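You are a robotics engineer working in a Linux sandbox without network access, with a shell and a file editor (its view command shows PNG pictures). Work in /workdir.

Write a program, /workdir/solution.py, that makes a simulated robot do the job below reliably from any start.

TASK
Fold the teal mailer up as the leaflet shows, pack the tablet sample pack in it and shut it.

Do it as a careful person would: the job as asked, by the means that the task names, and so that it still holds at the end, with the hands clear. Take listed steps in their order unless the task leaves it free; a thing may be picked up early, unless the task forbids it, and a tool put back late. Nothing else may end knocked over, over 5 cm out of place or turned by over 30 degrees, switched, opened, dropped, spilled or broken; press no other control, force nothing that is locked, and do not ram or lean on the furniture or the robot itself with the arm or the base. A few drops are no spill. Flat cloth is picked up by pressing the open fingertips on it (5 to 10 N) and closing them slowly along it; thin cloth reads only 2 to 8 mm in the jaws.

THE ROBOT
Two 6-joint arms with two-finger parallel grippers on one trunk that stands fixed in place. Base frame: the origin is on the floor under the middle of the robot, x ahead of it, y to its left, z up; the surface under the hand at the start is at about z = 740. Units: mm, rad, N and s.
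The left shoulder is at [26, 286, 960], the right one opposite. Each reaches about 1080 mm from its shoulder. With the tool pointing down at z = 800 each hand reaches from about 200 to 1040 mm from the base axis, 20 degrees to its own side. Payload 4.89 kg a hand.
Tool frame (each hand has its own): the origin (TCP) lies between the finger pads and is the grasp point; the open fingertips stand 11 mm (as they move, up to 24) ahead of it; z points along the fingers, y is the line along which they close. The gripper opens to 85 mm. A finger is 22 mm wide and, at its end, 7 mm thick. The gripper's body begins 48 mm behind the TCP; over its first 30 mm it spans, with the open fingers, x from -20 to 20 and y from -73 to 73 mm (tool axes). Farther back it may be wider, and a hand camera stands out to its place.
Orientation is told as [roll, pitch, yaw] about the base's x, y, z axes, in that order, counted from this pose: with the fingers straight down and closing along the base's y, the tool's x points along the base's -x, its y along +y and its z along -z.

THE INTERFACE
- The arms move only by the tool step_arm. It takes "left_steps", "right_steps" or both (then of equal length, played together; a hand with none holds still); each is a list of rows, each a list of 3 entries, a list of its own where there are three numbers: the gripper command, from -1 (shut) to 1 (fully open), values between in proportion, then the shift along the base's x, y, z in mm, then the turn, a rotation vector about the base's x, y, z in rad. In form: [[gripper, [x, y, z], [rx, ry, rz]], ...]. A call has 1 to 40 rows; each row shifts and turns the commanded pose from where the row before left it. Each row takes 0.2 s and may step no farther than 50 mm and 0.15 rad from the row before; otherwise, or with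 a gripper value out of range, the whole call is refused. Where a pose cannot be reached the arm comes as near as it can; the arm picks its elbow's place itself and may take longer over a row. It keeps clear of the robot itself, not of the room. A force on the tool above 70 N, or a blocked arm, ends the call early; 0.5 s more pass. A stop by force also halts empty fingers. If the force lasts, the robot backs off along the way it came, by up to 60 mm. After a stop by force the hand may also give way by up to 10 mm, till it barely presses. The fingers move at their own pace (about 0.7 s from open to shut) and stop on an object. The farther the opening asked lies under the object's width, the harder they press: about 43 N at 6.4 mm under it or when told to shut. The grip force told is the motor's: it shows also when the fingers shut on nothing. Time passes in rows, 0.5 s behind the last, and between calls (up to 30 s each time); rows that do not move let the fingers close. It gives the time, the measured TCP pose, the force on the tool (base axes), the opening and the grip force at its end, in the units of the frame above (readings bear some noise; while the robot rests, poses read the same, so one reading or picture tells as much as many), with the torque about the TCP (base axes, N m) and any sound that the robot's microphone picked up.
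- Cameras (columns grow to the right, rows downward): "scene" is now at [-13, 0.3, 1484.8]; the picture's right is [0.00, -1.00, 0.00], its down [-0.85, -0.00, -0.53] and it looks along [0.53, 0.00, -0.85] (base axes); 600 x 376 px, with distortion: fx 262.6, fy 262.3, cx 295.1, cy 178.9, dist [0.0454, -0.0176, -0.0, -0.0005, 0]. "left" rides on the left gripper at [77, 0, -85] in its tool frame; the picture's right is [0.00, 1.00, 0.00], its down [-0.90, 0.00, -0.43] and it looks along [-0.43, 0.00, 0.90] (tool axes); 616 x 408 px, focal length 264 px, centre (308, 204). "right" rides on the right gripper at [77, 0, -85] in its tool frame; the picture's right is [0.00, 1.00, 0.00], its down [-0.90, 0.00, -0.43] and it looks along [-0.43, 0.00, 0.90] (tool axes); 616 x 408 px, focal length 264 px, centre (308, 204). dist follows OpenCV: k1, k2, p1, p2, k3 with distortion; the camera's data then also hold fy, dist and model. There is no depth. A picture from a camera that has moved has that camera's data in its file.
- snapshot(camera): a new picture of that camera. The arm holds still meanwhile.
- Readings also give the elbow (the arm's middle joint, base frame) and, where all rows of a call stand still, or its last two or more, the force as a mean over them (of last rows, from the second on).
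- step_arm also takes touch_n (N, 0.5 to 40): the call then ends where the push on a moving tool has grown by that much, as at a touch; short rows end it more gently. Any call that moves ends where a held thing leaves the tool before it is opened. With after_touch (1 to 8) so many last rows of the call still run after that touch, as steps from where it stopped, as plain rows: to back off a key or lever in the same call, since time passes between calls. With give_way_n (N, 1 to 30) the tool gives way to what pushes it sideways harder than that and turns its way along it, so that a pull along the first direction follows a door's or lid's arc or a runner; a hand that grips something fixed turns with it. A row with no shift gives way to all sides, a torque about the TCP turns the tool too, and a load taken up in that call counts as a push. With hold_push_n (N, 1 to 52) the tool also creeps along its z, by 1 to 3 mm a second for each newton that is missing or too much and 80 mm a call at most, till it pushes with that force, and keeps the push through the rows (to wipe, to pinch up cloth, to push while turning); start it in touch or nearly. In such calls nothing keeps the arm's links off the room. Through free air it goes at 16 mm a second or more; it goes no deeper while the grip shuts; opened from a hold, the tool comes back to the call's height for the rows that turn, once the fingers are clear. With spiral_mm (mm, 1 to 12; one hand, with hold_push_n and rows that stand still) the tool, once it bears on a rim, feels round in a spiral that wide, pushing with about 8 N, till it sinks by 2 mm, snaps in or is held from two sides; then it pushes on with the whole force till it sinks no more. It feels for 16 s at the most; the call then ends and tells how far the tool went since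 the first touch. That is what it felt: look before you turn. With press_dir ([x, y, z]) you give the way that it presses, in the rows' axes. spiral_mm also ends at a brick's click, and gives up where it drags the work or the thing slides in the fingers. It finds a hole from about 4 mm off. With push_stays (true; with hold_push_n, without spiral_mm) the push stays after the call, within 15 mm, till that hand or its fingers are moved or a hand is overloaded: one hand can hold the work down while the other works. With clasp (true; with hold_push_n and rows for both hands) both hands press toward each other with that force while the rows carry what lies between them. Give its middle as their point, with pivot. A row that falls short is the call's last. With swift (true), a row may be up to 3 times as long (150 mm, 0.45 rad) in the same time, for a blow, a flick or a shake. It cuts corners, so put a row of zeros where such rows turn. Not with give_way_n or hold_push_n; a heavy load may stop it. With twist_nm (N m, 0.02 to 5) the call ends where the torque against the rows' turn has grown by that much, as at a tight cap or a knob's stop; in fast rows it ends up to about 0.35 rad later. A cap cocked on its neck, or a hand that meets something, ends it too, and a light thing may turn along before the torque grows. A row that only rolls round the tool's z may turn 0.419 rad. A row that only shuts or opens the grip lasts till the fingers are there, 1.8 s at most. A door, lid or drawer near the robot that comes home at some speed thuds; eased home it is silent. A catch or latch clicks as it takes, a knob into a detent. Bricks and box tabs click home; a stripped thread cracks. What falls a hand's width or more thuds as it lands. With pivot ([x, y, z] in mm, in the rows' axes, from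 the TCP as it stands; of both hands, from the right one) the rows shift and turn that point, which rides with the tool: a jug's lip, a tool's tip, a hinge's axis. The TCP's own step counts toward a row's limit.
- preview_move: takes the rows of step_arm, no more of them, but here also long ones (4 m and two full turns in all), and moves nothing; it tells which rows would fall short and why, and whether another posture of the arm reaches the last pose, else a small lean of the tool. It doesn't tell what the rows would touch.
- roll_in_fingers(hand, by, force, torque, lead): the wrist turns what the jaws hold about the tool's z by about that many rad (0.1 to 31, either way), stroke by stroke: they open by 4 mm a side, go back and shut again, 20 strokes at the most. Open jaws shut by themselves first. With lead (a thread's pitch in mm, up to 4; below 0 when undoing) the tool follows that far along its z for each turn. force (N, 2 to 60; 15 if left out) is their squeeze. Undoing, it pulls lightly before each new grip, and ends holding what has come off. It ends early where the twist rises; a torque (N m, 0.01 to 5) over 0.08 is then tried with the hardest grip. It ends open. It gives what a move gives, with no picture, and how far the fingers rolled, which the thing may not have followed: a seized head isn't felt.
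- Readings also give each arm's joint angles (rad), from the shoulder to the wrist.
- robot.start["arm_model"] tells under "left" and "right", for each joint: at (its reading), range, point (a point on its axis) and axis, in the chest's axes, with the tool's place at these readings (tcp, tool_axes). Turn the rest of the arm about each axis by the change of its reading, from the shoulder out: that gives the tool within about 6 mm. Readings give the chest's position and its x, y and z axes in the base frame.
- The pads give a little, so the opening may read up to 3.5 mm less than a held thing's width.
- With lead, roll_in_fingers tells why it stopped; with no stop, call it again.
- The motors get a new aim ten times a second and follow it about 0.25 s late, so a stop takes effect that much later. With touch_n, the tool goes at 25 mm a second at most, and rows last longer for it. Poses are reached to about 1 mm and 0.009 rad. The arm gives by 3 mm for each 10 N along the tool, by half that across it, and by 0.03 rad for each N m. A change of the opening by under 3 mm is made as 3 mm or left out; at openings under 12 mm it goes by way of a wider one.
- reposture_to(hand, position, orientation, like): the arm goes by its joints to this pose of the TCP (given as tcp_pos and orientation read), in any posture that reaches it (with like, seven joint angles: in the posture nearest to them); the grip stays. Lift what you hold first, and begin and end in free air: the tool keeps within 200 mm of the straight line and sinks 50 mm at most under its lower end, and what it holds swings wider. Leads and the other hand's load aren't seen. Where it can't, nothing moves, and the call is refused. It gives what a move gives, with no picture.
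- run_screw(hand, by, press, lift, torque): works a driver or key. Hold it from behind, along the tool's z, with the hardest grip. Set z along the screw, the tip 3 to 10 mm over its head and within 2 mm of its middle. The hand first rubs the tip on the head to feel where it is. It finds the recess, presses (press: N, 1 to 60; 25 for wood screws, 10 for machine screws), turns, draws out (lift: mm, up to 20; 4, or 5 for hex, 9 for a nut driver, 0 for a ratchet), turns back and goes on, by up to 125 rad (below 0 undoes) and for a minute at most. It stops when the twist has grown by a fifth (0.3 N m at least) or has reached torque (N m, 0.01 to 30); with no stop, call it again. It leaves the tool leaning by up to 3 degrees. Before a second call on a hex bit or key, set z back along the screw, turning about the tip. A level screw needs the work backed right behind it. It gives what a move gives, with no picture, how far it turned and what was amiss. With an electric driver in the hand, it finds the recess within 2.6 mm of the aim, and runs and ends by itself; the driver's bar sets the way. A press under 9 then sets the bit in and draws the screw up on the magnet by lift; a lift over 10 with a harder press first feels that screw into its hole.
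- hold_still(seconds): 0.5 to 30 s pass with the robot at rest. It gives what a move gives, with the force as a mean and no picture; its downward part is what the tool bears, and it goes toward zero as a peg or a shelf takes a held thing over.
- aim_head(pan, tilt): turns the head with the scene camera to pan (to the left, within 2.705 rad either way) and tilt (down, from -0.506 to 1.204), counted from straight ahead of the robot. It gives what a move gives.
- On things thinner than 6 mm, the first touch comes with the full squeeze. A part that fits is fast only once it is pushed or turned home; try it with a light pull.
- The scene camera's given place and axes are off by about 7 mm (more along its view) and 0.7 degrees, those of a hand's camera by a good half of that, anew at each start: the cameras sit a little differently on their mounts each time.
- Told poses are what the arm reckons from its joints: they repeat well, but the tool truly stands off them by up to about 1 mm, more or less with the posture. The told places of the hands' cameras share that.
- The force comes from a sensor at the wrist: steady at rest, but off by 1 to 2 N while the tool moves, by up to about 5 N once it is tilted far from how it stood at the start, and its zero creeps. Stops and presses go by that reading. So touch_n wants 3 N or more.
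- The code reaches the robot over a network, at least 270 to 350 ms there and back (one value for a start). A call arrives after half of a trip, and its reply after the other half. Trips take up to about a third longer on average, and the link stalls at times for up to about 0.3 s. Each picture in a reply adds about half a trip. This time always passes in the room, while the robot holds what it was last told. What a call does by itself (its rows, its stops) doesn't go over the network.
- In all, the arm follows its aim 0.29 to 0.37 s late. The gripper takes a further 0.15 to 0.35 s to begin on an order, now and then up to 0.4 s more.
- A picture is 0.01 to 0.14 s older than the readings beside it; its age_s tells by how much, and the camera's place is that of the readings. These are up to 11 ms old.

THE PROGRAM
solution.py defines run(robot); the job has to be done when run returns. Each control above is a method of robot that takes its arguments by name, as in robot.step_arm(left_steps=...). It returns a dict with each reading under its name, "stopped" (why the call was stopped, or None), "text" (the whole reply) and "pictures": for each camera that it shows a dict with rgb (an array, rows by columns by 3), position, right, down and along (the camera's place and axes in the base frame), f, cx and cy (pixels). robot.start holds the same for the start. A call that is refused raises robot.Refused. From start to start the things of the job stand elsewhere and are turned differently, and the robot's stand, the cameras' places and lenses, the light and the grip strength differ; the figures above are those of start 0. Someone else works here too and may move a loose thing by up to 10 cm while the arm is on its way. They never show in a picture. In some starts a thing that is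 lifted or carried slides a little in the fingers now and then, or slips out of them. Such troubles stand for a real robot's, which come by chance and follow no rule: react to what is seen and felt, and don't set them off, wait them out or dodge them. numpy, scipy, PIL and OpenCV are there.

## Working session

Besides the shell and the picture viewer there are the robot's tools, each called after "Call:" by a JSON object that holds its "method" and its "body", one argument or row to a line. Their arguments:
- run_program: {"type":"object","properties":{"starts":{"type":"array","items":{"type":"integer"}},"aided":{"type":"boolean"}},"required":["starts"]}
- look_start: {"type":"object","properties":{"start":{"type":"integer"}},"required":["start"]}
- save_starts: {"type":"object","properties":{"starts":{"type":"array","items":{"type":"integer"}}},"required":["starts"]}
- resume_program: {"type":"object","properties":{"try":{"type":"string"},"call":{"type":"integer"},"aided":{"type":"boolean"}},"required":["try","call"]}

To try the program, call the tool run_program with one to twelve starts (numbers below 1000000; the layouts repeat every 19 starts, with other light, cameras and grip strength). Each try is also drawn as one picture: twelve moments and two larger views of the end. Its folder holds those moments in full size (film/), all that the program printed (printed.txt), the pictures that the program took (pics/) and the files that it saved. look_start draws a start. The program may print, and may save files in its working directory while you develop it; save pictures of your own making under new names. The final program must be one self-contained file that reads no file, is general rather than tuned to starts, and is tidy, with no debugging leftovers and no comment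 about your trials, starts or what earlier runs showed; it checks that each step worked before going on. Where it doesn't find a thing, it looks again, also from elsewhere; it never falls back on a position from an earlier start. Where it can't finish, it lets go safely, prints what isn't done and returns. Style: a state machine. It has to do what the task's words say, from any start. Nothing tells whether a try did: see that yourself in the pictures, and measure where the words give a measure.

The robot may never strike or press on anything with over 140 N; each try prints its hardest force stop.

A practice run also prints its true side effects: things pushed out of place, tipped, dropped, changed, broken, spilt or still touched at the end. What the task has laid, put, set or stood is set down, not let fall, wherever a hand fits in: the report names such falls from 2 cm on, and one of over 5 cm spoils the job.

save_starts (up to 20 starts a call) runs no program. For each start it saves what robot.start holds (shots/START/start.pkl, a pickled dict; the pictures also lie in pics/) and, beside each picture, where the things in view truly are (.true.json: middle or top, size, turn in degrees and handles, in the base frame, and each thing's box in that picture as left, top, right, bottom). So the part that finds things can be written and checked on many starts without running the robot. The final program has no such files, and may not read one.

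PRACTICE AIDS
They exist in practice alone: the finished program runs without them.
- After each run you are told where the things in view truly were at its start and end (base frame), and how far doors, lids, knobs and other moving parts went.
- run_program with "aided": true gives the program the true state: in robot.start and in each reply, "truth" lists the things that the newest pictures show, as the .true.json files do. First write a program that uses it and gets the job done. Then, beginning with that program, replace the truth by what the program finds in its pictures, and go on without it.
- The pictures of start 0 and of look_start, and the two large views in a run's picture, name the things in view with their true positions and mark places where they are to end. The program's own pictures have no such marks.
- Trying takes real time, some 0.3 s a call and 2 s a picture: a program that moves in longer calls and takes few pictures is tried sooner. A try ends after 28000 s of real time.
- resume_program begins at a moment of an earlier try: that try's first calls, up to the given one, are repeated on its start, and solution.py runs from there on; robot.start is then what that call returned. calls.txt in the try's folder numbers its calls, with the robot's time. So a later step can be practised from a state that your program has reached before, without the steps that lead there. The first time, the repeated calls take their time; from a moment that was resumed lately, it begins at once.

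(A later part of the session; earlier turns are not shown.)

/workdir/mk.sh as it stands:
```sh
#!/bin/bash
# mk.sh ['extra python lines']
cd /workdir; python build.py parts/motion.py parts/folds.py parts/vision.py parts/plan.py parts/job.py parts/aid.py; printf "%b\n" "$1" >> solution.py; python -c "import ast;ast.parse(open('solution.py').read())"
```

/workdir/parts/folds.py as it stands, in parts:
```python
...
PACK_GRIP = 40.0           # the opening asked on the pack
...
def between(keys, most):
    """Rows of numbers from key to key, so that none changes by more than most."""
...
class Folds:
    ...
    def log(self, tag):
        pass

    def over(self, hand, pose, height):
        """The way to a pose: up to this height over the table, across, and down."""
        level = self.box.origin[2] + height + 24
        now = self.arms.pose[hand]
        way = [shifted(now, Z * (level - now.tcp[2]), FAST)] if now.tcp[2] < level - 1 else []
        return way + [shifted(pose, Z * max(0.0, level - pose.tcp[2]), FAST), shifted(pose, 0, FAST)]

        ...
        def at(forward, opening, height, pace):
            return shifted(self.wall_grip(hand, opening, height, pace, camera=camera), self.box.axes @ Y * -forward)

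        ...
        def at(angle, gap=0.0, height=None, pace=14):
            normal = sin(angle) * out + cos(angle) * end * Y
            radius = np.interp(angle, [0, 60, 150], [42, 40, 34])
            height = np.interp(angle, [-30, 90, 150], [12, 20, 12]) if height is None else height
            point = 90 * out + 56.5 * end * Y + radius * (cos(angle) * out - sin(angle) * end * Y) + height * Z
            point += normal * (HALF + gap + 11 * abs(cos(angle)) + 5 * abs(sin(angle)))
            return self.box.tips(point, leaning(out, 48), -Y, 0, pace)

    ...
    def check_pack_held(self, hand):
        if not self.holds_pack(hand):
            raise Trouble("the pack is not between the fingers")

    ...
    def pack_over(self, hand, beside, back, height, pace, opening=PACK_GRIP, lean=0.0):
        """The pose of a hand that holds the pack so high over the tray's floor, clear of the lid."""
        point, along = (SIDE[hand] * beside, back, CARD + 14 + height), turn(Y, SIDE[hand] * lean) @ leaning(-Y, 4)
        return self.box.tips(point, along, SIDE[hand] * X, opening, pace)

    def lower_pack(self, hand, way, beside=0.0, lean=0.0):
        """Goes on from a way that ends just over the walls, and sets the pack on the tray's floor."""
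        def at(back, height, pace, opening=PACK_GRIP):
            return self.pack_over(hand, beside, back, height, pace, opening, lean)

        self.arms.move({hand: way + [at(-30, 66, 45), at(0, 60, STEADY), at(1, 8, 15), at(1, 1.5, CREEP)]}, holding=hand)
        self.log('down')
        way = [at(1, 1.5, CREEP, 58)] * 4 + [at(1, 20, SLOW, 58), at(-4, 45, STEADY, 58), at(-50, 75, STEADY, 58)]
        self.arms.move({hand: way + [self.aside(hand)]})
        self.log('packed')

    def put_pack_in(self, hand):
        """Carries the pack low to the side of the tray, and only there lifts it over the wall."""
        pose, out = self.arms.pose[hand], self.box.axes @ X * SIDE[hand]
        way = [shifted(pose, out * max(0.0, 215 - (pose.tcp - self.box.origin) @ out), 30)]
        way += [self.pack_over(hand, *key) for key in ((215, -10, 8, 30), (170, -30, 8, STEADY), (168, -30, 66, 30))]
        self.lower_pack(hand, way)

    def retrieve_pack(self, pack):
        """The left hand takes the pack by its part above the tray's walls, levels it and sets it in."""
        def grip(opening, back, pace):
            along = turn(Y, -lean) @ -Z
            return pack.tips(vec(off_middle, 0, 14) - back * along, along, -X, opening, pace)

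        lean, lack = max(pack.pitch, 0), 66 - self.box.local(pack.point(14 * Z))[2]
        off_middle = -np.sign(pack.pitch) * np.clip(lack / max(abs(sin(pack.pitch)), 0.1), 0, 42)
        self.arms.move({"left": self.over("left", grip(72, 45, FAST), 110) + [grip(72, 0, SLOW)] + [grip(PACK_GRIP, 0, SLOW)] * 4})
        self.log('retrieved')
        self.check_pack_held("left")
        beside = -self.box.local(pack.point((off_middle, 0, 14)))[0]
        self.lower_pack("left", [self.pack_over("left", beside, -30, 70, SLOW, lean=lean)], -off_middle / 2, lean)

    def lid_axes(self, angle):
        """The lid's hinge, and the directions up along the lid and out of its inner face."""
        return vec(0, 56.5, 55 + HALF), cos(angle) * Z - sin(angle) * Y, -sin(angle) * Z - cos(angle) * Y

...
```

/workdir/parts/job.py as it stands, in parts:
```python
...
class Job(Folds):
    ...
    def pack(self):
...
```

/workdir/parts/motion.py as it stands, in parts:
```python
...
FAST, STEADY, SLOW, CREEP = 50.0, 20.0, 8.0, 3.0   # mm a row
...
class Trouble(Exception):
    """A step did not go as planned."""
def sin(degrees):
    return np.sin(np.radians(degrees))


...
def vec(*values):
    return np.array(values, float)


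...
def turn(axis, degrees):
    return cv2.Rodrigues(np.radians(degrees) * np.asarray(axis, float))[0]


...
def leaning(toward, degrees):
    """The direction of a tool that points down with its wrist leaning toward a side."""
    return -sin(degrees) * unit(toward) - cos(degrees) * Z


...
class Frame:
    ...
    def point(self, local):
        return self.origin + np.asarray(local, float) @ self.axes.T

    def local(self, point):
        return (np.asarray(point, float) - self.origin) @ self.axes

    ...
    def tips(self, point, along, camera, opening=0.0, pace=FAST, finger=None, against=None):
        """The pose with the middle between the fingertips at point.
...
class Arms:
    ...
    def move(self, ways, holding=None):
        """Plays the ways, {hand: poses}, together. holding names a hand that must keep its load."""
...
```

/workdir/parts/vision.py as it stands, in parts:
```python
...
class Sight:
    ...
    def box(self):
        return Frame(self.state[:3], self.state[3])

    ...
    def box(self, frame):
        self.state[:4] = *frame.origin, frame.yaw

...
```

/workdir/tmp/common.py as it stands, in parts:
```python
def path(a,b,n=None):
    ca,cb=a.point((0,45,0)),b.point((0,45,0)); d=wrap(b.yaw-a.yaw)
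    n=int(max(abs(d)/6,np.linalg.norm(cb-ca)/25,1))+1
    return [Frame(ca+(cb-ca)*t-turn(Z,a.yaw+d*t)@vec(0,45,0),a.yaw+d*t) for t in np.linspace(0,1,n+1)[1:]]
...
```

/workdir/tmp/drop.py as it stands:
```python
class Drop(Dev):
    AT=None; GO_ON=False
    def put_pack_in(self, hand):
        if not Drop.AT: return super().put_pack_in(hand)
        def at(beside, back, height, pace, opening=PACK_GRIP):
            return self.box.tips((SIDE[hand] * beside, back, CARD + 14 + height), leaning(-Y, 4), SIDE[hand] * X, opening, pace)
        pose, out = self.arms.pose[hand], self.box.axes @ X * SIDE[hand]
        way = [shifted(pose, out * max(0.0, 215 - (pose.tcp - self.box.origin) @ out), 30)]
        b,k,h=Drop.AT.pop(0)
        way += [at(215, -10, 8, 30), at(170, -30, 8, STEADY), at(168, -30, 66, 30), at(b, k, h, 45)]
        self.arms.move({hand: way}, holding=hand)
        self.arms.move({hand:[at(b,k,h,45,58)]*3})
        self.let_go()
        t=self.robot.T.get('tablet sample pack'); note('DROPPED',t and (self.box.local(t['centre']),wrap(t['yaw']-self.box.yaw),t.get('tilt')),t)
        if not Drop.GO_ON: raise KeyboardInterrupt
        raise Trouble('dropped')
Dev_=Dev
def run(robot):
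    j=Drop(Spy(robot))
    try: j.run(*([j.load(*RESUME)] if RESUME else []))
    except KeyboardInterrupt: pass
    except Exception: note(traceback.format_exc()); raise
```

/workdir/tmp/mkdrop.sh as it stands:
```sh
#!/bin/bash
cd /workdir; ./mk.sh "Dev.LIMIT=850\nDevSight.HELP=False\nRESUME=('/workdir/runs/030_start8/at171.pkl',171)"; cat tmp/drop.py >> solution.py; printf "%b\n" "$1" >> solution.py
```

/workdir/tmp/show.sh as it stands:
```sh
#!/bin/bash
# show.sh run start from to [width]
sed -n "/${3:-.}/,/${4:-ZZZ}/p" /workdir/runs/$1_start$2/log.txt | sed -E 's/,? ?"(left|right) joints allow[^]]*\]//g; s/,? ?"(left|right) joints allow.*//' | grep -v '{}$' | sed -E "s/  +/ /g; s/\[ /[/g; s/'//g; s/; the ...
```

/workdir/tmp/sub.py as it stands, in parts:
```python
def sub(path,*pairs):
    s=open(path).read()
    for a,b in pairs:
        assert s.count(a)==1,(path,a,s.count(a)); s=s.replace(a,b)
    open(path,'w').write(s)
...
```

Call:
{"method": "resume_program", "body": {
  "try": "030_start8",
  "call": 171,
  "aided": true
}}

```text
start 8: the program ran to its end; ended at 463 s after 43 calls; force stops 0; side effects: none; picture: runs/047_start8/film.png
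truly, at the start (base frame, mm): teal mailer middle [422.0, -116.0, 741.0], turned 151.0 degrees; tablet sample pack middle [385.0, 111.0, 754.0], turned 145.0 degrees; teal mailer inside top [420.0, -119.0, 743.0], turned 151.0 degrees; teal mailer left lid wing middle [430.0, -312.0, 741.0], turned to 0.0 degrees (shut 90.0, open 0.0); yellow plug middle [420.0, -544.0, 747.0], turned 0.0 degrees; teal mailer left back ear middle [482.0, -244.0, 741.0], turned to 0.0 degrees (shut 90.0, open 0.0); teal mailer left inner wall middle [582.0, -204.0, 741.0], turned to 0.0 degrees (shut 90.0, open 0.0); teal mailer left wall top middle [555.0, -189.0, 741.0], turned to 0.0 degrees (shut 90.0, open 0.0); red plug middle [380.0, -588.0, 747.0], turned 0.0 degrees; teal mailer left outer wall middle [528.0, -174.0, 741.0], turned to -0.0 degrees (shut 90.0, open 0.0); green plug middle [340.0, -544.0, 747.0], turned 0.0 degrees; teal mailer front wall middle [463.0, -42.0, 741.0], turned to 0.0 degrees (shut 90.0, open 0.0); teal mailer lid middle [341.0, -261.0, 741.0], turned to -0.0 degrees (shut 90.0, open 0.0); teal mailer tuck flap middle [303.0, -330.0, 741.0], turned to -0.0 degrees (shut 90.0, open 0.0); teal mailer left front ear middle [563.0, -99.0, 741.0], turned to -0.0 degrees (shut 90.0, open 0.0); teal mailer back wall middle [381.0, -189.0, 741.0], turned to -0.0 degrees (shut 90.0, open 0.0)
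truly, at the end (base frame, mm): teal mailer middle [473.0, -54.0, 741.0], turned -94.0 degrees; tablet sample pack middle [475.0, -42.0, 757.0], turned 87.0 degrees; teal mailer inside top [477.0, -54.0, 743.0], turned -94.0 degrees; teal mailer left lid wing middle [539.0, 44.0, 853.0], turned to 0.7 degrees (shut 90.0, open 0.0); teal mailer right lid wing middle [525.0, -160.0, 853.0], turned to 0.1 degrees (shut 90.0, open 0.0); teal mailer left wall top middle [479.0, 36.0, 796.0], turned to 92.4 degrees (shut 90.0, open 0.0); teal mailer right wall top middle [467.0, -144.0, 796.0], turned to 93.0 degrees (shut 90.0, open 0.0); teal mailer left outer wall middle [480.0, 39.0, 769.0], turned to 89.5 degrees (shut 90.0, open 0.0); teal mailer right outer wall middle [466.0, -147.0, 769.0], turned to 89.5 degrees (shut 90.0, open 0.0); teal mailer left inner wall middle [479.0, 32.0, 769.0], turned to 86.8 degrees (shut 90.0, open 0.0); teal mailer right inner wall middle [467.0, -140.0, 769.0], turned to 86.3 degrees (shut 90.0, open 0.0); teal mailer left back ear middle [511.0, 34.0, 768.0], turned to 89.5 degrees (shut 90.0, open 0.0); teal mailer right back ear middle [499.0, -146.0, 768.0], turned to 89.5 degrees (shut 90.0, open 0.0); teal mailer tuck flap middle [534.0, -58.0, 930.0], turned to 0.8 degrees (shut 90.0, open 0.0); teal mailer lid middle [532.0, -58.0, 851.0], turned to -1.3 degrees (shut 90.0, open 0.0); teal mailer front wall middle [417.0, -50.0, 769.0], turned to 89.9 degrees (shut 90.0, open 0.0)
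truly, parts that move: teal mailer left lid wing turns from 90 (shut) to 0 (open) degrees: 0 at the start, 0 to 0.8 on the way, 0.7 at the end; teal mailer left back ear turns from 90 (shut) to 0 (open) degrees: 0 at the start, 0 to 89.5 on the way, 89.5 at the end; teal mailer left inner wall turns from 90 (shut) to 0 (open) degrees: 0 at the start, 0 to 86.8 on the way, 86.8 at the end; teal mailer left wall top turns from 90 (shut) to 0 (open) degrees: 0 at the start, 0 to 92.8 on the way, 92.4 at the end; teal mailer left outer wall turns from 90 (shut) to 0 (open) degrees: -0 at the start, -0 to 89.5 on the way, 89.5 at the end; teal mailer front wall turns from 90 (shut) to 0 (open) degrees: 0 at the start, 0 to 89.9 on the way, 89.9 at the end; teal mailer lid turns from 90 (shut) to 0 (open) degrees: -0 at the start, -4.1 to -0 on the way, -1.3 at the end; teal mailer tuck flap turns from 90 (shut) to 0 (open) degrees: -0 at the start, -0 to 0.9 on the way, 0.8 at the end
Step 'pack': dropped.
```

```bash
cd /workdir; tmp/show.sh 047 8 DROPPED ZZZ 130; tmp/mkdrop.sh "Drop.AT=[(45,-30,66)]\nDrop.GO_ON=True\nDev.STOP='=wing'"
```

```text
DROPPED (array([-130.8, -23.2, 46. ]), np.float64(-179.97958446300078), 39) {name: tablet sample pack, centre: [459.0, 78.0, 786.0
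419.8 TROUBLE dropped l[0,0,0] w0 r[0,0,0] w0 [0 -1 1] 0 0 F=90 B=89 Lbe=90 Lo=90 Lt=93 Li=87 Rbe=90 Ro=90 Rt=93 Ri=86
 see 1 [-0.2 -1.2] -0.0 513 37 
429.6 =pack #201 l[0,0,0] w0 r[0,0,0] w0 [0 -1 1] 0 0 F=90 Lbe=90 Lo=90 Lt=93 Li=87 Rbe=90 Ro=90 Rt=93 Ri=86
429.6 at tray (np.float64(2.4926294561105142), np.float64(1.307224434079382), array([-123. , -24.5, 40. , -4. , -44.5])) l[0,0,0] 
 see 1 [-0.7 -1. ] 0.0 386 26 
447.4 retrieved l[-1,1,-1] w53 r[1,-5,21] w0 [-1 -1 1] 0 0 F=90 B=89 Lbe=90 Lo=90 Lt=93 Li=87 Rbe=90 Ro=90 Rt=93 Ri=86
452.0 down l[-1,-2,16] w53 r[1,-2,20] w0 [-1 -1 1] 0 0 F=90 B=89 lid=-4 Lbe=90 Lo=90 Lt=92 Li=87 Rbe=90 Ro=90 Rt=93 Ri=86
458.0 packed l[1,0,0] w0 r[1,-2,20] w0 [-1 0 1] 0 0 F=90 B=89 Lo=90 Lt=92 Li=87 Rbe=90 Ro=90 Rt=93 Ri=86
 see 1 [0.3 -1. ] 0.4 562 21 
461.8 =pack #214 l[1,0,0] w0 r[0,0,0] w0 [0 -1 1] 0 0 F=90 Lbe=90 Lo=90 Lt=92 Li=87 Rbe=90 Ro=90 Rt=93 Ri=86
461.8 at tray (np.float64(1.8442242653625793), np.float64(0.9571964083168881), array([-11., 1., 3., 0., 0.])) l[1,0,0] w0 r[0,0,0]
461.8 =wing left #214 l[1,0,0] w0 r[0,0,0] w0 [0 -1 1] 0 0 F=90 Lbe=90 Lo=90 Lt=92 Li=87 Rbe=90 Ro=90 Rt=93 Ri=86
```

Call:
{"method": "resume_program", "body": {
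  "try": "030_start8",
  "call": 171,
  "aided": true
}}

```text
start 8: the program ran to its end; ended at 489 s after 58 calls; force stops 0; side effects: none; picture: runs/048_start8/film.png
truly, at the start (base frame, mm): teal mailer middle [422.0, -116.0, 741.0], turned 151.0 degrees; tablet sample pack middle [385.0, 111.0, 754.0], turned 145.0 degrees; teal mailer inside top [420.0, -119.0, 743.0], turned 151.0 degrees; teal mailer left lid wing middle [430.0, -312.0, 741.0], turned to 0.0 degrees (shut 90.0, open 0.0); yellow plug middle [420.0, -544.0, 747.0], turned 0.0 degrees; teal mailer left back ear middle [482.0, -244.0, 741.0], turned to 0.0 degrees (shut 90.0, open 0.0); teal mailer left inner wall middle [582.0, -204.0, 741.0], turned to 0.0 degrees (shut 90.0, open 0.0); teal mailer left wall top middle [555.0, -189.0, 741.0], turned to 0.0 degrees (shut 90.0, open 0.0); red plug middle [380.0, -588.0, 747.0], turned 0.0 degrees; teal mailer left outer wall middle [528.0, -174.0, 741.0], turned to -0.0 degrees (shut 90.0, open 0.0); green plug middle [340.0, -544.0, 747.0], turned 0.0 degrees; teal mailer front wall middle [463.0, -42.0, 741.0], turned to 0.0 degrees (shut 90.0, open 0.0); teal mailer lid middle [341.0, -261.0, 741.0], turned to -0.0 degrees (shut 90.0, open 0.0); teal mailer tuck flap middle [303.0, -330.0, 741.0], turned to -0.0 degrees (shut 90.0, open 0.0); teal mailer left front ear middle [563.0, -99.0, 741.0], turned to -0.0 degrees (shut 90.0, open 0.0); teal mailer back wall middle [381.0, -189.0, 741.0], turned to -0.0 degrees (shut 90.0, open 0.0)
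truly, at the end (base frame, mm): teal mailer middle [530.0, -112.0, 741.0], turned -121.0 degrees; tablet sample pack middle [517.0, -73.0, 769.0], turned 54.0 degrees; teal mailer inside top [534.0, -114.0, 743.0], turned -121.0 degrees; teal mailer right lid wing middle [534.0, -218.0, 856.0], turned to -67.7 degrees (shut 90.0, open 0.0); teal mailer right wall top middle [484.0, -189.0, 796.0], turned to 92.7 degrees (shut 90.0, open 0.0); teal mailer right outer wall middle [482.0, -192.0, 769.0], turned to 89.5 degrees (shut 90.0, open 0.0); teal mailer right inner wall middle [486.0, -186.0, 769.0], turned to 86.5 degrees (shut 90.0, open 0.0); teal mailer tuck flap middle [549.0, -123.0, 925.0], turned to -10.9 degrees (shut 90.0, open 0.0); teal mailer lid middle [565.0, -133.0, 849.0], turned to 17.7 degrees (shut 90.0, open 0.0); teal mailer back wall middle [579.0, -141.0, 769.0], turned to 89.3 degrees (shut 90.0, open 0.0); teal mailer front wall middle [481.0, -82.0, 769.0], turned to 89.3 degrees (shut 90.0, open 0.0); teal mailer left front ear middle [549.0, -18.0, 768.0], turned to 89.5 degrees (shut 90.0, open 0.0); teal mailer left wall top middle [577.0, -34.0, 796.0], turned to 94.2 degrees (shut 90.0, open 0.0); teal mailer left lid wing middle [618.0, -45.0, 850.0], turned to 0.5 degrees (shut 90.0, open 0.0); teal mailer left outer wall middle [578.0, -31.0, 769.0], turned to 89.5 degrees (shut 90.0, open 0.0); teal mailer left inner wall middle [575.0, -37.0, 769.0], turned to 85.0 degrees (shut 90.0, open 0.0)
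truly, parts that move: teal mailer left lid wing turns from 90 (shut) to 0 (open) degrees: 0 at the start, 0 to 3.7 on the way, 0.5 at the end; teal mailer left back ear turns from 90 (shut) to 0 (open) degrees: 0 at the start, 0 to 89.5 on the way, 89.5 at the end; teal mailer left inner wall turns from 90 (shut) to 0 (open) degrees: 0 at the start, 0 to 86.5 on the way, 85 at the end; teal mailer left wall top turns from 90 (shut) to 0 (open) degrees: 0 at the start, 0 to 95.1 on the way, 94.2 at the end; teal mailer left outer wall turns from 90 (shut) to 0 (open) degrees: -0 at the start, -0 to 89.5 on the way, 89.5 at the end; teal mailer front wall turns from 90 (shut) to 0 (open) degrees: 0 at the start, 0 to 89.9 on the way, 89.3 at the end; teal mailer lid turns from 90 (shut) to 0 (open) degrees: -0 at the start, -0.3 to 51 on the way, 17.7 at the end; teal mailer tuck flap turns from 90 (shut) to 0 (open) degrees: -0 at the start, -27.2 to 0.9 on the way, -10.9 at the end
Step 'pack': dropped.
Step 'pack': the pack is not between the fingers.
Step 'pack': the pack is not between the fingers.
```

```bash
cd /workdir; tmp/show.sh 048 8 DROPPED ZZZ 130
```

```text
DROPPED (array([-38.8, -16.8, 59. ]), np.float64(165.00959679913348), 63) {name: tablet sample pack, centre: [459.0, -14.0, 799.0]
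419.3 TROUBLE dropped l[1,0,0] w0 r[0,0,0] w0 [0 -1 1] 0 0 F=90 B=89 Lbe=90 Lo=90 Lt=93 Li=86 Rbe=90 Ro=90 Rt=93 Ri=86
 see 1 [0.2 -1. ] -0.0 539 24 
428.8 =pack #201 l[0,-1,0] w0 r[0,0,0] w0 [0 -1 1] 0 0 F=90 Lbe=90 Lo=90 Lt=93 Li=86 Rbe=90 Ro=90 Rt=93 Ri=86
428.8 at tray (np.float64(1.9787138666413389), np.float64(1.7563959495393648), array([-45. , -17.5, 52. , -11.5, 25. ])) l[0,-1,0]
 see 1 [0.1 -1. ] 0.0 417 18 
447.8 retrieved l[1,0,0] w40 r[1,-4,22] w0 [0 -1 1] 0 0 F=90 B=89 Lbe=90 Lo=90 Lt=93 Li=86 Rbe=90 Ro=90 Rt=93 Ri=86
447.8 TROUBLE the pack is not between the fingers l[1,0,0] w40 r[1,-4,22] w0 [0 -1 1] 0 0 F=90 B=89 Lbe=90 Lo=90 Lt=93 Li=86 Rbe=9
 see 1 [0.4 -1.2] -0.1 545 27 
457.9 =pack #215 l[0,0,0] w0 r[0,0,0] w0 [0 -1 1] 0 0 F=90 B=89 Lbe=90 Lo=90 Lt=93 Li=86 Rbe=90 Ro=90 Rt=93 Ri=86
457.9 at tray (np.float64(2.0372222543378946), np.float64(2.082125191838351), array([-44.5, -1. , 45. , -19.5, 22. ])) l[0,0,0] w0
 see 1 [-0.2 -1.2] -0.1 413 18 
477.8 retrieved l[-37,19,25] w43 r[31,-15,28] w0 [32 37 1] -27 0 F=90 tuck=-27 lid=50 Lbe=90 Lw=2 Lo=90 Lt=95 Li=85 Rbe=91 Rw=-92 
477.8 TROUBLE the pack is not between the fingers l[-37,19,25] w43 r[31,-15,28] w0 [32 37 1] -27 0 F=90 tuck=-27 lid=50 Lbe=90 Lw=
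 see 2 [0.2 -0.3] 0.8 431 115 lid -1/18 tuck 0/-11 Rw 0/-68
487.9 =pack #229 l[0,0,-1] w0 r[0,0,0] w0 [0 0 1] 1 0 F=89 B=89 tuck=-11 lid=18 Lfe=90 Lbe=90 Lo=90 Lt=94 Li=85 Rbe=90 Rw=-68 Ro=9
487.9 at tray (np.float64(1.1287375230357404), np.float64(1.2596385444129805), array([-19. , -22.5, 23.5, -4. , 10. ])) l[0,0,-1] 
487.9 =wing left #229 l[0,0,-1] w0 r[0,0,0] w0 [0 0 1] 1 0 F=89 B=89 tuck=-11 lid=18 Lfe=90 Lbe=90 Lo=90 Lt=94 Li=85 Rbe=90 Rw=-68
```

```bash
cd /workdir; grep DROPPED runs/048_start8/log.txt; ls runs/048_start8/pics/*.png | sed 's/.*\///' | tr '\n' ' '; P=$(ls runs/048_start8/pics/*.png | sed -n '15,17p;21,23p'); python - $P <<'E'
import sys,cv2,numpy as np
ims=[]
for p in sys.argv[1:]:
    im=cv2.imread(p); c={'scene':(270,150),'left':(220,150),'right':(420,150)}[p.split('_')[-1][:-4]]; r=70 if 'scene' in p else 140
    ims.append(cv2.resize(im[c[1]-r:c[1]+r,c[0]-r:c[0]+r],(420,420),interpolation=cv2.INTER_CUBIC))
cv2.imwrite('tmp/b.png',np.vstack([np.hstack(ims[:3]),np.hstack(ims[3:])]))
E
```

```text
DROPPED (array([-38.8, -16.8,  59. ]), np.float64(165.00959679913348), 63) {'name': 'tablet sample pack', 'centre': [459.0, -14.0, 799.0], 'size': [110.0, 52.0, 28.0], 'yaw': 71.0, 'tilt': 63, 'foot_top_z': [743.0, 854.0]}
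209_right.png 210_scene.png 211_left.png 212_right.png 216_scene.png 217_left.png 218_right.png 221_scene.png 222_left.png 230_scene.png 231_left.png 232_right.png 237_scene.png 238_left.png 239_right.png 242_scene.png 243_left.png 244_right.png 251_scene.png 252_left.png 253_right.png 256_scene.png 257_left.png 258_right.png 265_scene.png 266_left.png 267_right.png 
```

View /workdir/tmp/b.png

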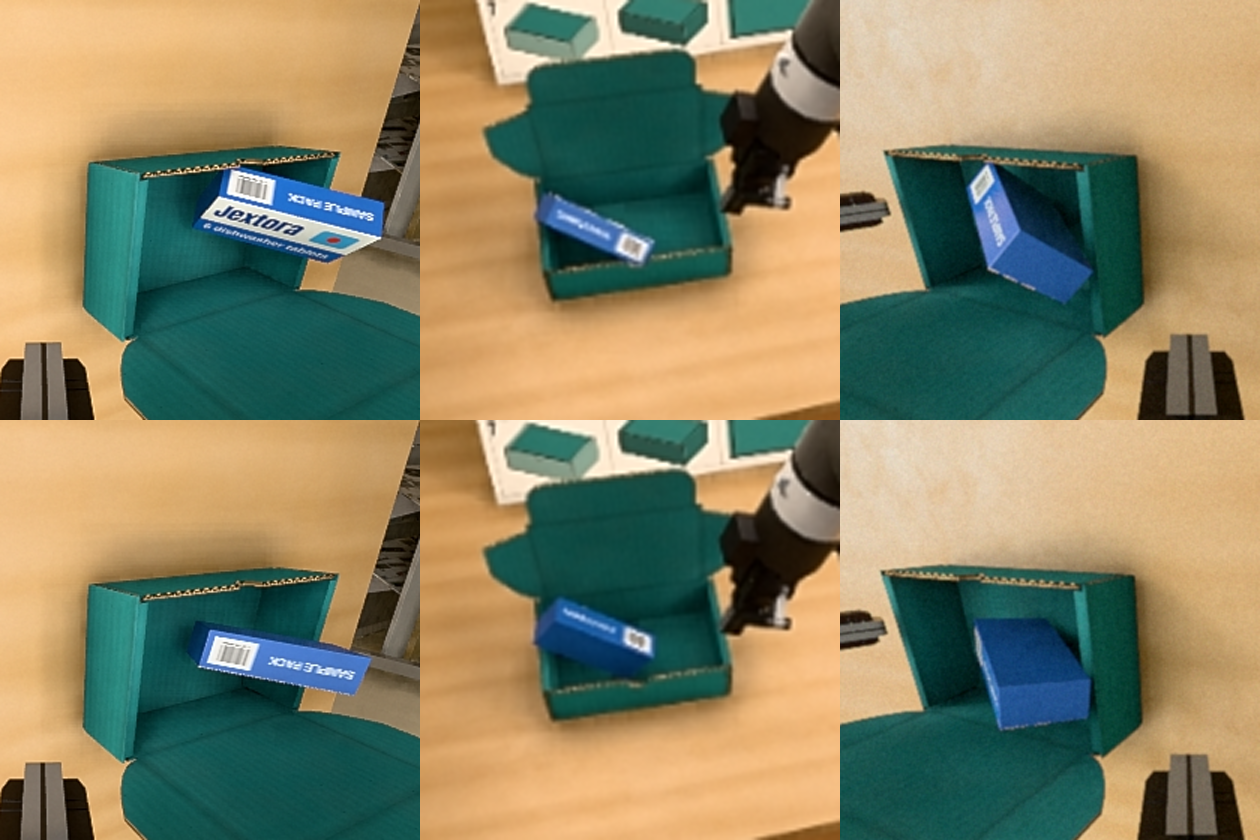

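```bash
cd /workdir; python - <<'E'
import sys; sys.path.insert(0,'tmp')
from sub import *
sub('parts/folds.py',
('[at(-30, 66, 45), at(0, 60, STEADY),','[at(-15, 66, 45), at(0, 56, STEADY),'),
('(170, -30, 8, STEADY), (168, -30, 66, 30)','(170, -15, 8, STEADY), (168, -15, 66, 30)'))
between('parts/folds.py','    def retrieve_pack(','    def lid_axes','''    def retrieve_pack(self, pack):
        """The left hand takes the pack by its part above the tray's walls, levels it and sets it in."""
        def grip(opening, back, pace):
            along = turn(Y, -lean) @ leaning(-Y, 4)
            return pack.tips(vec(off_middle, 0, 14) - back * along, along, -X, opening, pace)

        lean, lack = max(pack.pitch, 0), 66 - self.box.local(pack.point(14 * Z))[2]
        off_middle = -np.sign(pack.pitch) * np.clip(lack / max(abs(sin(pack.pitch)), 0.1), 0, 42)
        spot = self.box.local(pack.point((off_middle, 0, 14)))
        if spot[0] > -150 and spot[1] > 0:
            raise Trouble("the pack lies too near the lid to be gripped")
        self.arms.move({"left": self.over("left", grip(66, 45, FAST), 110) + [grip(66, 0, SLOW)] + [grip(PACK_GRIP, 0, SLOW)] * 4})
        self.log('retrieved')
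        self.check_pack_held("left")
        self.lower_pack("left", [self.pack_over("left", -spot[0], -15, 70, SLOW, lean=lean)], -off_middle / 2, lean)

''')
sub('tmp/drop.py',('at(170, -30, 8, STEADY), at(168, -30, 66, 30)','at(170, -15, 8, STEADY), at(168, -15, 66, 30)'))
E
tmp/mkdrop.sh "Drop.AT=[(45,-15,66)]\nDrop.GO_ON=True\nDev.STOP='=wing'"
```

```text
(no output)
```

Call:
{"method": "resume_program", "body": {
  "try": "030_start8",
  "call": 171,
  "aided": true
}}

```text
start 8: the program ran to its end; ended at 462 s after 43 calls; force stops 0; side effects: none; picture: runs/049_start8/film.png
truly, at the start (base frame, mm): teal mailer middle [422.0, -116.0, 741.0], turned 151.0 degrees; tablet sample pack middle [385.0, 111.0, 754.0], turned 145.0 degrees; teal mailer inside top [420.0, -119.0, 743.0], turned 151.0 degrees; teal mailer left lid wing middle [430.0, -312.0, 741.0], turned to 0.0 degrees (shut 90.0, open 0.0); yellow plug middle [420.0, -544.0, 747.0], turned 0.0 degrees; teal mailer left back ear middle [482.0, -244.0, 741.0], turned to 0.0 degrees (shut 90.0, open 0.0); teal mailer left inner wall middle [582.0, -204.0, 741.0], turned to 0.0 degrees (shut 90.0, open 0.0); teal mailer left wall top middle [555.0, -189.0, 741.0], turned to 0.0 degrees (shut 90.0, open 0.0); red plug middle [380.0, -588.0, 747.0], turned 0.0 degrees; teal mailer left outer wall middle [528.0, -174.0, 741.0], turned to -0.0 degrees (shut 90.0, open 0.0); green plug middle [340.0, -544.0, 747.0], turned 0.0 degrees; teal mailer front wall middle [463.0, -42.0, 741.0], turned to 0.0 degrees (shut 90.0, open 0.0); teal mailer lid middle [341.0, -261.0, 741.0], turned to -0.0 degrees (shut 90.0, open 0.0); teal mailer tuck flap middle [303.0,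 -330.0, 741.0], turned to -0.0 degrees (shut 90.0, open 0.0); teal mailer left front ear middle [563.0, -99.0, 741.0], turned to -0.0 degrees (shut 90.0, open 0.0); teal mailer back wall middle [381.0, -189.0, 741.0], turned to -0.0 degrees (shut 90.0, open 0.0)
truly, at the end (base frame, mm): teal mailer middle [473.0, -54.0, 741.0], turned -94.0 degrees; tablet sample pack middle [472.0, -74.0, 757.0], turned 85.0 degrees; teal mailer inside top [477.0, -54.0, 743.0], turned -94.0 degrees; teal mailer left lid wing middle [538.0, 44.0, 853.0], turned to 0.7 degrees (shut 90.0, open 0.0); teal mailer right lid wing middle [525.0, -160.0, 853.0], turned to 0.1 degrees (shut 90.0, open 0.0); teal mailer left wall top middle [478.0, 36.0, 796.0], turned to 92.3 degrees (shut 90.0, open 0.0); teal mailer right wall top middle [467.0, -144.0, 796.0], turned to 92.9 degrees (shut 90.0, open 0.0); teal mailer left outer wall middle [479.0, 39.0, 769.0], turned to 89.5 degrees (shut 90.0, open 0.0); teal mailer right outer wall middle [467.0, -147.0, 769.0], turned to 89.5 degrees (shut 90.0, open 0.0); teal mailer left inner wall middle [478.0, 32.0, 769.0], turned to 86.9 degrees (shut 90.0, open 0.0); teal mailer right inner wall middle [467.0, -140.0, 769.0], turned to 86.3 degrees (shut 90.0, open 0.0); teal mailer left back ear middle [510.0, 34.0, 768.0], turned to 89.5 degrees (shut 90.0, open 0.0); teal mailer right back ear middle [499.0, -146.0, 768.0], turned to 89.5 degrees (shut 90.0, open 0.0); teal mailer tuck flap middle [534.0, -58.0, 930.0], turned to 0.8 degrees (shut 90.0, open 0.0); teal mailer lid middle [532.0, -58.0, 851.0], turned to -1.4 degrees (shut 90.0, open 0.0); teal mailer front wall middle [416.0, -50.0, 769.0], turned to 89.3 degrees (shut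 90.0, open 0.0)
truly, parts that move: teal mailer left lid wing turns from 90 (shut) to 0 (open) degrees: 0 at the start, 0 to 0.8 on the way, 0.7 at the end; teal mailer left back ear turns from 90 (shut) to 0 (open) degrees: 0 at the start, 0 to 89.5 on the way, 89.5 at the end; teal mailer left inner wall turns from 90 (shut) to 0 (open) degrees: 0 at the start, 0 to 86.9 on the way, 86.9 at the end; teal mailer left wall top turns from 90 (shut) to 0 (open) degrees: 0 at the start, 0 to 92.8 on the way, 92.3 at the end; teal mailer left outer wall turns from 90 (shut) to 0 (open) degrees: -0 at the start, -0 to 89.5 on the way, 89.5 at the end; teal mailer front wall turns from 90 (shut) to 0 (open) degrees: 0 at the start, 0 to 90.2 on the way, 89.3 at the end; teal mailer lid turns from 90 (shut) to 0 (open) degrees: -0 at the start, -5.5 to -0 on the way, -1.4 at the end; teal mailer tuck flap turns from 90 (shut) to 0 (open) degrees: -0 at the start, -0 to 0.9 on the way, 0.8 at the end
Step 'pack': dropped.
```

```bash
cd /workdir; tmp/show.sh 049 8 DROPPED ZZZ 130; tmp/mkdrop.sh "Drop.AT=[(78,-15,66)]\nDrop.GO_ON=True\nDev.STOP='=wing'"
```

```text
DROPPED (array([-37.8, -16.7, 44. ]), np.float64(179.99776097839765), 32) {name: tablet sample pack, centre: [459.0, -15.0, 784.0]
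420.0 TROUBLE dropped l[0,0,0] w0 r[0,0,0] w0 [0 -1 1] 0 0 F=90 B=89 Lbe=90 Lo=90 Lt=93 Li=86 Rbe=90 Ro=90 Rt=93 Ri=86
 see 1 [0.1 -1.3] -0.0 532 27 
429.4 =pack #201 l[0,0,0] w0 r[0,0,0] w0 [0 -1 1] 0 0 F=90 Lbe=90 Lo=90 Lt=93 Li=86 Rbe=90 Ro=90 Rt=93 Ri=86
429.4 at tray (np.float64(2.376811323982904), np.float64(1.3585495279638629), array([-44.5, -14.5, 31.5, 1. , 31. ])) l[0,0,0] w0 
 see 1 [-0.3 -1.2] 0.0 414 22 
447.0 retrieved l[1,0,0] w53 r[1,-5,22] w0 [0 -1 1] 0 0 F=90 B=89 Lbe=90 Lo=90 Lt=93 Li=86 Rbe=90 Ro=90 Rt=93 Ri=86
450.8 down l[1,-1,15] w53 r[1,-3,21] w0 [0 -1 1] 0 0 F=90 B=88 lid=-6 Lbe=90 Lo=90 Lt=93 Li=86 Rbe=90 Ro=90 Rt=93 Ri=86
456.6 packed l[0,0,-1] w0 r[1,-1,20] w0 [0 0 1] 0 0 F=89 B=89 Lo=90 Lt=92 Li=87 Rbe=90 Ro=90 Rt=93 Ri=86
 see 1 [0.5 -0.5] 0.1 559 25 
460.4 =pack #214 l[1,0,-1] w0 r[0,0,0] w0 [0 -1 1] 0 0 F=89 Lbe=90 Lo=90 Lt=92 Li=87 Rbe=90 Ro=90 Rt=93 Ri=86
460.4 at tray (np.float64(1.7342649432547024), np.float64(0.9260303797295943), array([20. , 1. , 3. , -2.5, 0.5])) l[1,0,-1] w0 r[
460.4 =wing left #214 l[1,0,-1] w0 r[0,0,0] w0 [0 -1 1] 0 0 F=89 Lbe=90 Lo=90 Lt=92 Li=87 Rbe=90 Ro=90 Rt=93 Ri=86
```

Call:
{"method": "resume_program", "body": {
  "try": "030_start8",
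  "call": 171,
  "aided": true
}}

```text
start 8: the program ran to its end; ended at 460 s after 43 calls; force stops 0; side effects: none; picture: runs/050_start8/film.png
truly, at the start (base frame, mm): teal mailer middle [422.0, -116.0, 741.0], turned 151.0 degrees; tablet sample pack middle [385.0, 111.0, 754.0], turned 145.0 degrees; teal mailer inside top [420.0, -119.0, 743.0], turned 151.0 degrees; teal mailer left lid wing middle [430.0, -312.0, 741.0], turned to 0.0 degrees (shut 90.0, open 0.0); yellow plug middle [420.0, -544.0, 747.0], turned 0.0 degrees; teal mailer left back ear middle [482.0, -244.0, 741.0], turned to 0.0 degrees (shut 90.0, open 0.0); teal mailer left inner wall middle [582.0, -204.0, 741.0], turned to 0.0 degrees (shut 90.0, open 0.0); teal mailer left wall top middle [555.0, -189.0, 741.0], turned to 0.0 degrees (shut 90.0, open 0.0); red plug middle [380.0, -588.0, 747.0], turned 0.0 degrees; teal mailer left outer wall middle [528.0, -174.0, 741.0], turned to -0.0 degrees (shut 90.0, open 0.0); green plug middle [340.0, -544.0, 747.0], turned 0.0 degrees; teal mailer front wall middle [463.0, -42.0, 741.0], turned to 0.0 degrees (shut 90.0, open 0.0); teal mailer lid middle [341.0, -261.0, 741.0], turned to -0.0 degrees (shut 90.0, open 0.0); teal mailer tuck flap middle [303.0, -330.0, 741.0], turned to -0.0 degrees (shut 90.0, open 0.0); teal mailer left front ear middle [563.0, -99.0, 741.0], turned to -0.0 degrees (shut 90.0, open 0.0); teal mailer back wall middle [381.0, -189.0, 741.0], turned to -0.0 degrees (shut 90.0, open 0.0)
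truly, at the end (base frame, mm): teal mailer middle [472.0, -54.0, 741.0], turned -94.0 degrees; tablet sample pack middle [473.0, -58.0, 757.0], turned 85.0 degrees; teal mailer inside top [476.0, -54.0, 743.0], turned -94.0 degrees; teal mailer left lid wing middle [538.0, 44.0, 853.0], turned to 0.7 degrees (shut 90.0, open 0.0); teal mailer right lid wing middle [525.0, -160.0, 853.0], turned to 0.1 degrees (shut 90.0, open 0.0); teal mailer left wall top middle [478.0, 36.0, 796.0], turned to 92.1 degrees (shut 90.0, open 0.0); teal mailer right wall top middle [466.0, -144.0, 796.0], turned to 92.8 degrees (shut 90.0, open 0.0); teal mailer left outer wall middle [478.0, 39.0, 769.0], turned to 89.5 degrees (shut 90.0, open 0.0); teal mailer right outer wall middle [466.0, -147.0, 769.0], turned to 89.5 degrees (shut 90.0, open 0.0); teal mailer left inner wall middle [478.0, 32.0, 769.0], turned to 87.2 degrees (shut 90.0, open 0.0); teal mailer right inner wall middle [467.0, -140.0, 769.0], turned to 86.5 degrees (shut 90.0, open 0.0); teal mailer left back ear middle [510.0, 34.0, 768.0], turned to 89.5 degrees (shut 90.0, open 0.0); teal mailer right back ear middle [498.0, -146.0, 768.0], turned to 89.5 degrees (shut 90.0, open 0.0); teal mailer tuck flap middle [535.0, -58.0, 930.0], turned to 0.8 degrees (shut 90.0, open 0.0); teal mailer lid middle [532.0, -58.0, 851.0], turned to -1.4 degrees (shut 90.0, open 0.0); teal mailer front wall middle [415.0, -50.0, 769.0], turned to 89.2 degrees (shut 90.0, open 0.0)
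truly, parts that move: teal mailer left lid wing turns from 90 (shut) to 0 (open) degrees: 0 at the start, 0 to 0.8 on the way, 0.7 at the end; teal mailer left back ear turns from 90 (shut) to 0 (open) degrees: 0 at the start, 0 to 89.5 on the way, 89.5 at the end; teal mailer left inner wall turns from 90 (shut) to 0 (open) degrees: 0 at the start, 0 to 87.2 on the way, 87.2 at the end; teal mailer left wall top turns from 90 (shut) to 0 (open) degrees: 0 at the start, 0 to 92.8 on the way, 92.1 at the end; teal mailer left outer wall turns from 90 (shut) to 0 (open) degrees: -0 at the start, -0 to 89.5 on the way, 89.5 at the end; teal mailer front wall turns from 90 (shut) to 0 (open) degrees: 0 at the start, 0 to 90 on the way, 89.2 at the end; teal mailer lid turns from 90 (shut) to 0 (open) degrees: -0 at the start, -6.7 to -0 on the way, -1.4 at the end; teal mailer tuck flap turns from 90 (shut) to 0 (open) degrees: -0 at the start, -0 to 0.9 on the way, 0.8 at the end
Step 'pack': dropped.
```

```bash
cd /workdir; tmp/show.sh 050 8 DROPPED ZZZ 130
```

```text
DROPPED (array([-63.9, -15.5, 54. ]), np.float64(-179.98377028733256), 49) {name: tablet sample pack, centre: [462.0, 11.0, 794.0]
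417.8 TROUBLE dropped l[0,0,0] w0 r[0,0,0] w0 [0 -1 1] 0 0 F=90 B=89 Lbe=90 Lo=90 Lt=93 Li=86 Rbe=90 Ro=90 Rt=93 Ri=86
 see 1 [0.1 -1.3] 0.0 531 26 
427.3 =pack #201 l[0,0,0] w0 r[0,0,0] w0 [0 -1 1] 0 0 F=90 Lbe=90 Lo=90 Lt=93 Li=86 Rbe=90 Ro=90 Rt=93 Ri=86
427.3 at tray (np.float64(2.3382606952905816), np.float64(1.4424360648790364), array([-71. , -15. , 48. , -0.5, 42. ])) l[0,0,0] w
 see 1 [-0.2 -1.1] 0.0 406 23 
444.9 retrieved l[1,0,0] w54 r[1,-3,22] w0 [0 -1 1] 0 0 F=90 B=89 Lbe=90 Lo=90 Lt=93 Li=86 Rbe=90 Ro=90 Rt=93 Ri=86
448.9 down l[2,0,34] w54 r[1,0,20] w0 [0 -1 1] 0 0 F=90 B=87 lid=-7 Lbe=90 Lo=90 Lt=93 Li=87 Rbe=90 Ro=90 Rt=93 Ri=86
454.9 packed l[0,0,-1] w0 r[2,0,20] w0 [0 -1 1] 0 0 F=89 B=89 Lo=90 Lt=92 Li=87 Rbe=90 Ro=90 Rt=93 Ri=86
 see 1 [0.5 -1.3] 0.1 555 27 
458.7 =pack #214 l[1,0,-1] w0 r[-1,0,-1] w0 [0 -1 1] 0 0 F=89 Lbe=90 Lo=90 Lt=92 Li=87 Rbe=90 Ro=90 Rt=93 Ri=86
458.7 at tray (np.float64(1.7872820083138428), np.float64(0.9163673788049181), array([4.5, 0.5, 4. , -2. , -0.5])) l[1,0,-1] w0 r[
458.7 =wing left #214 l[1,0,-1] w0 r[-1,0,-1] w0 [0 -1 1] 0 0 F=89 Lbe=90 Lo=90 Lt=92 Li=87 Rbe=90 Ro=90 Rt=93 Ri=86
```

```bash
cd /workdir; sed -i 's|-off_middle / 2, lean)|-0.7 * off_middle, lean)|' parts/folds.py; python mkfinal.py && python -c "import solution" && cp solution.py tmp/final_v3.py; python -m pyflakes solution.py 2>&1 | head; awk 'length>135' solution.py | wc -l
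```

```text
1620 lines; used once: []
python3.13: No module named pyflakes
4
```

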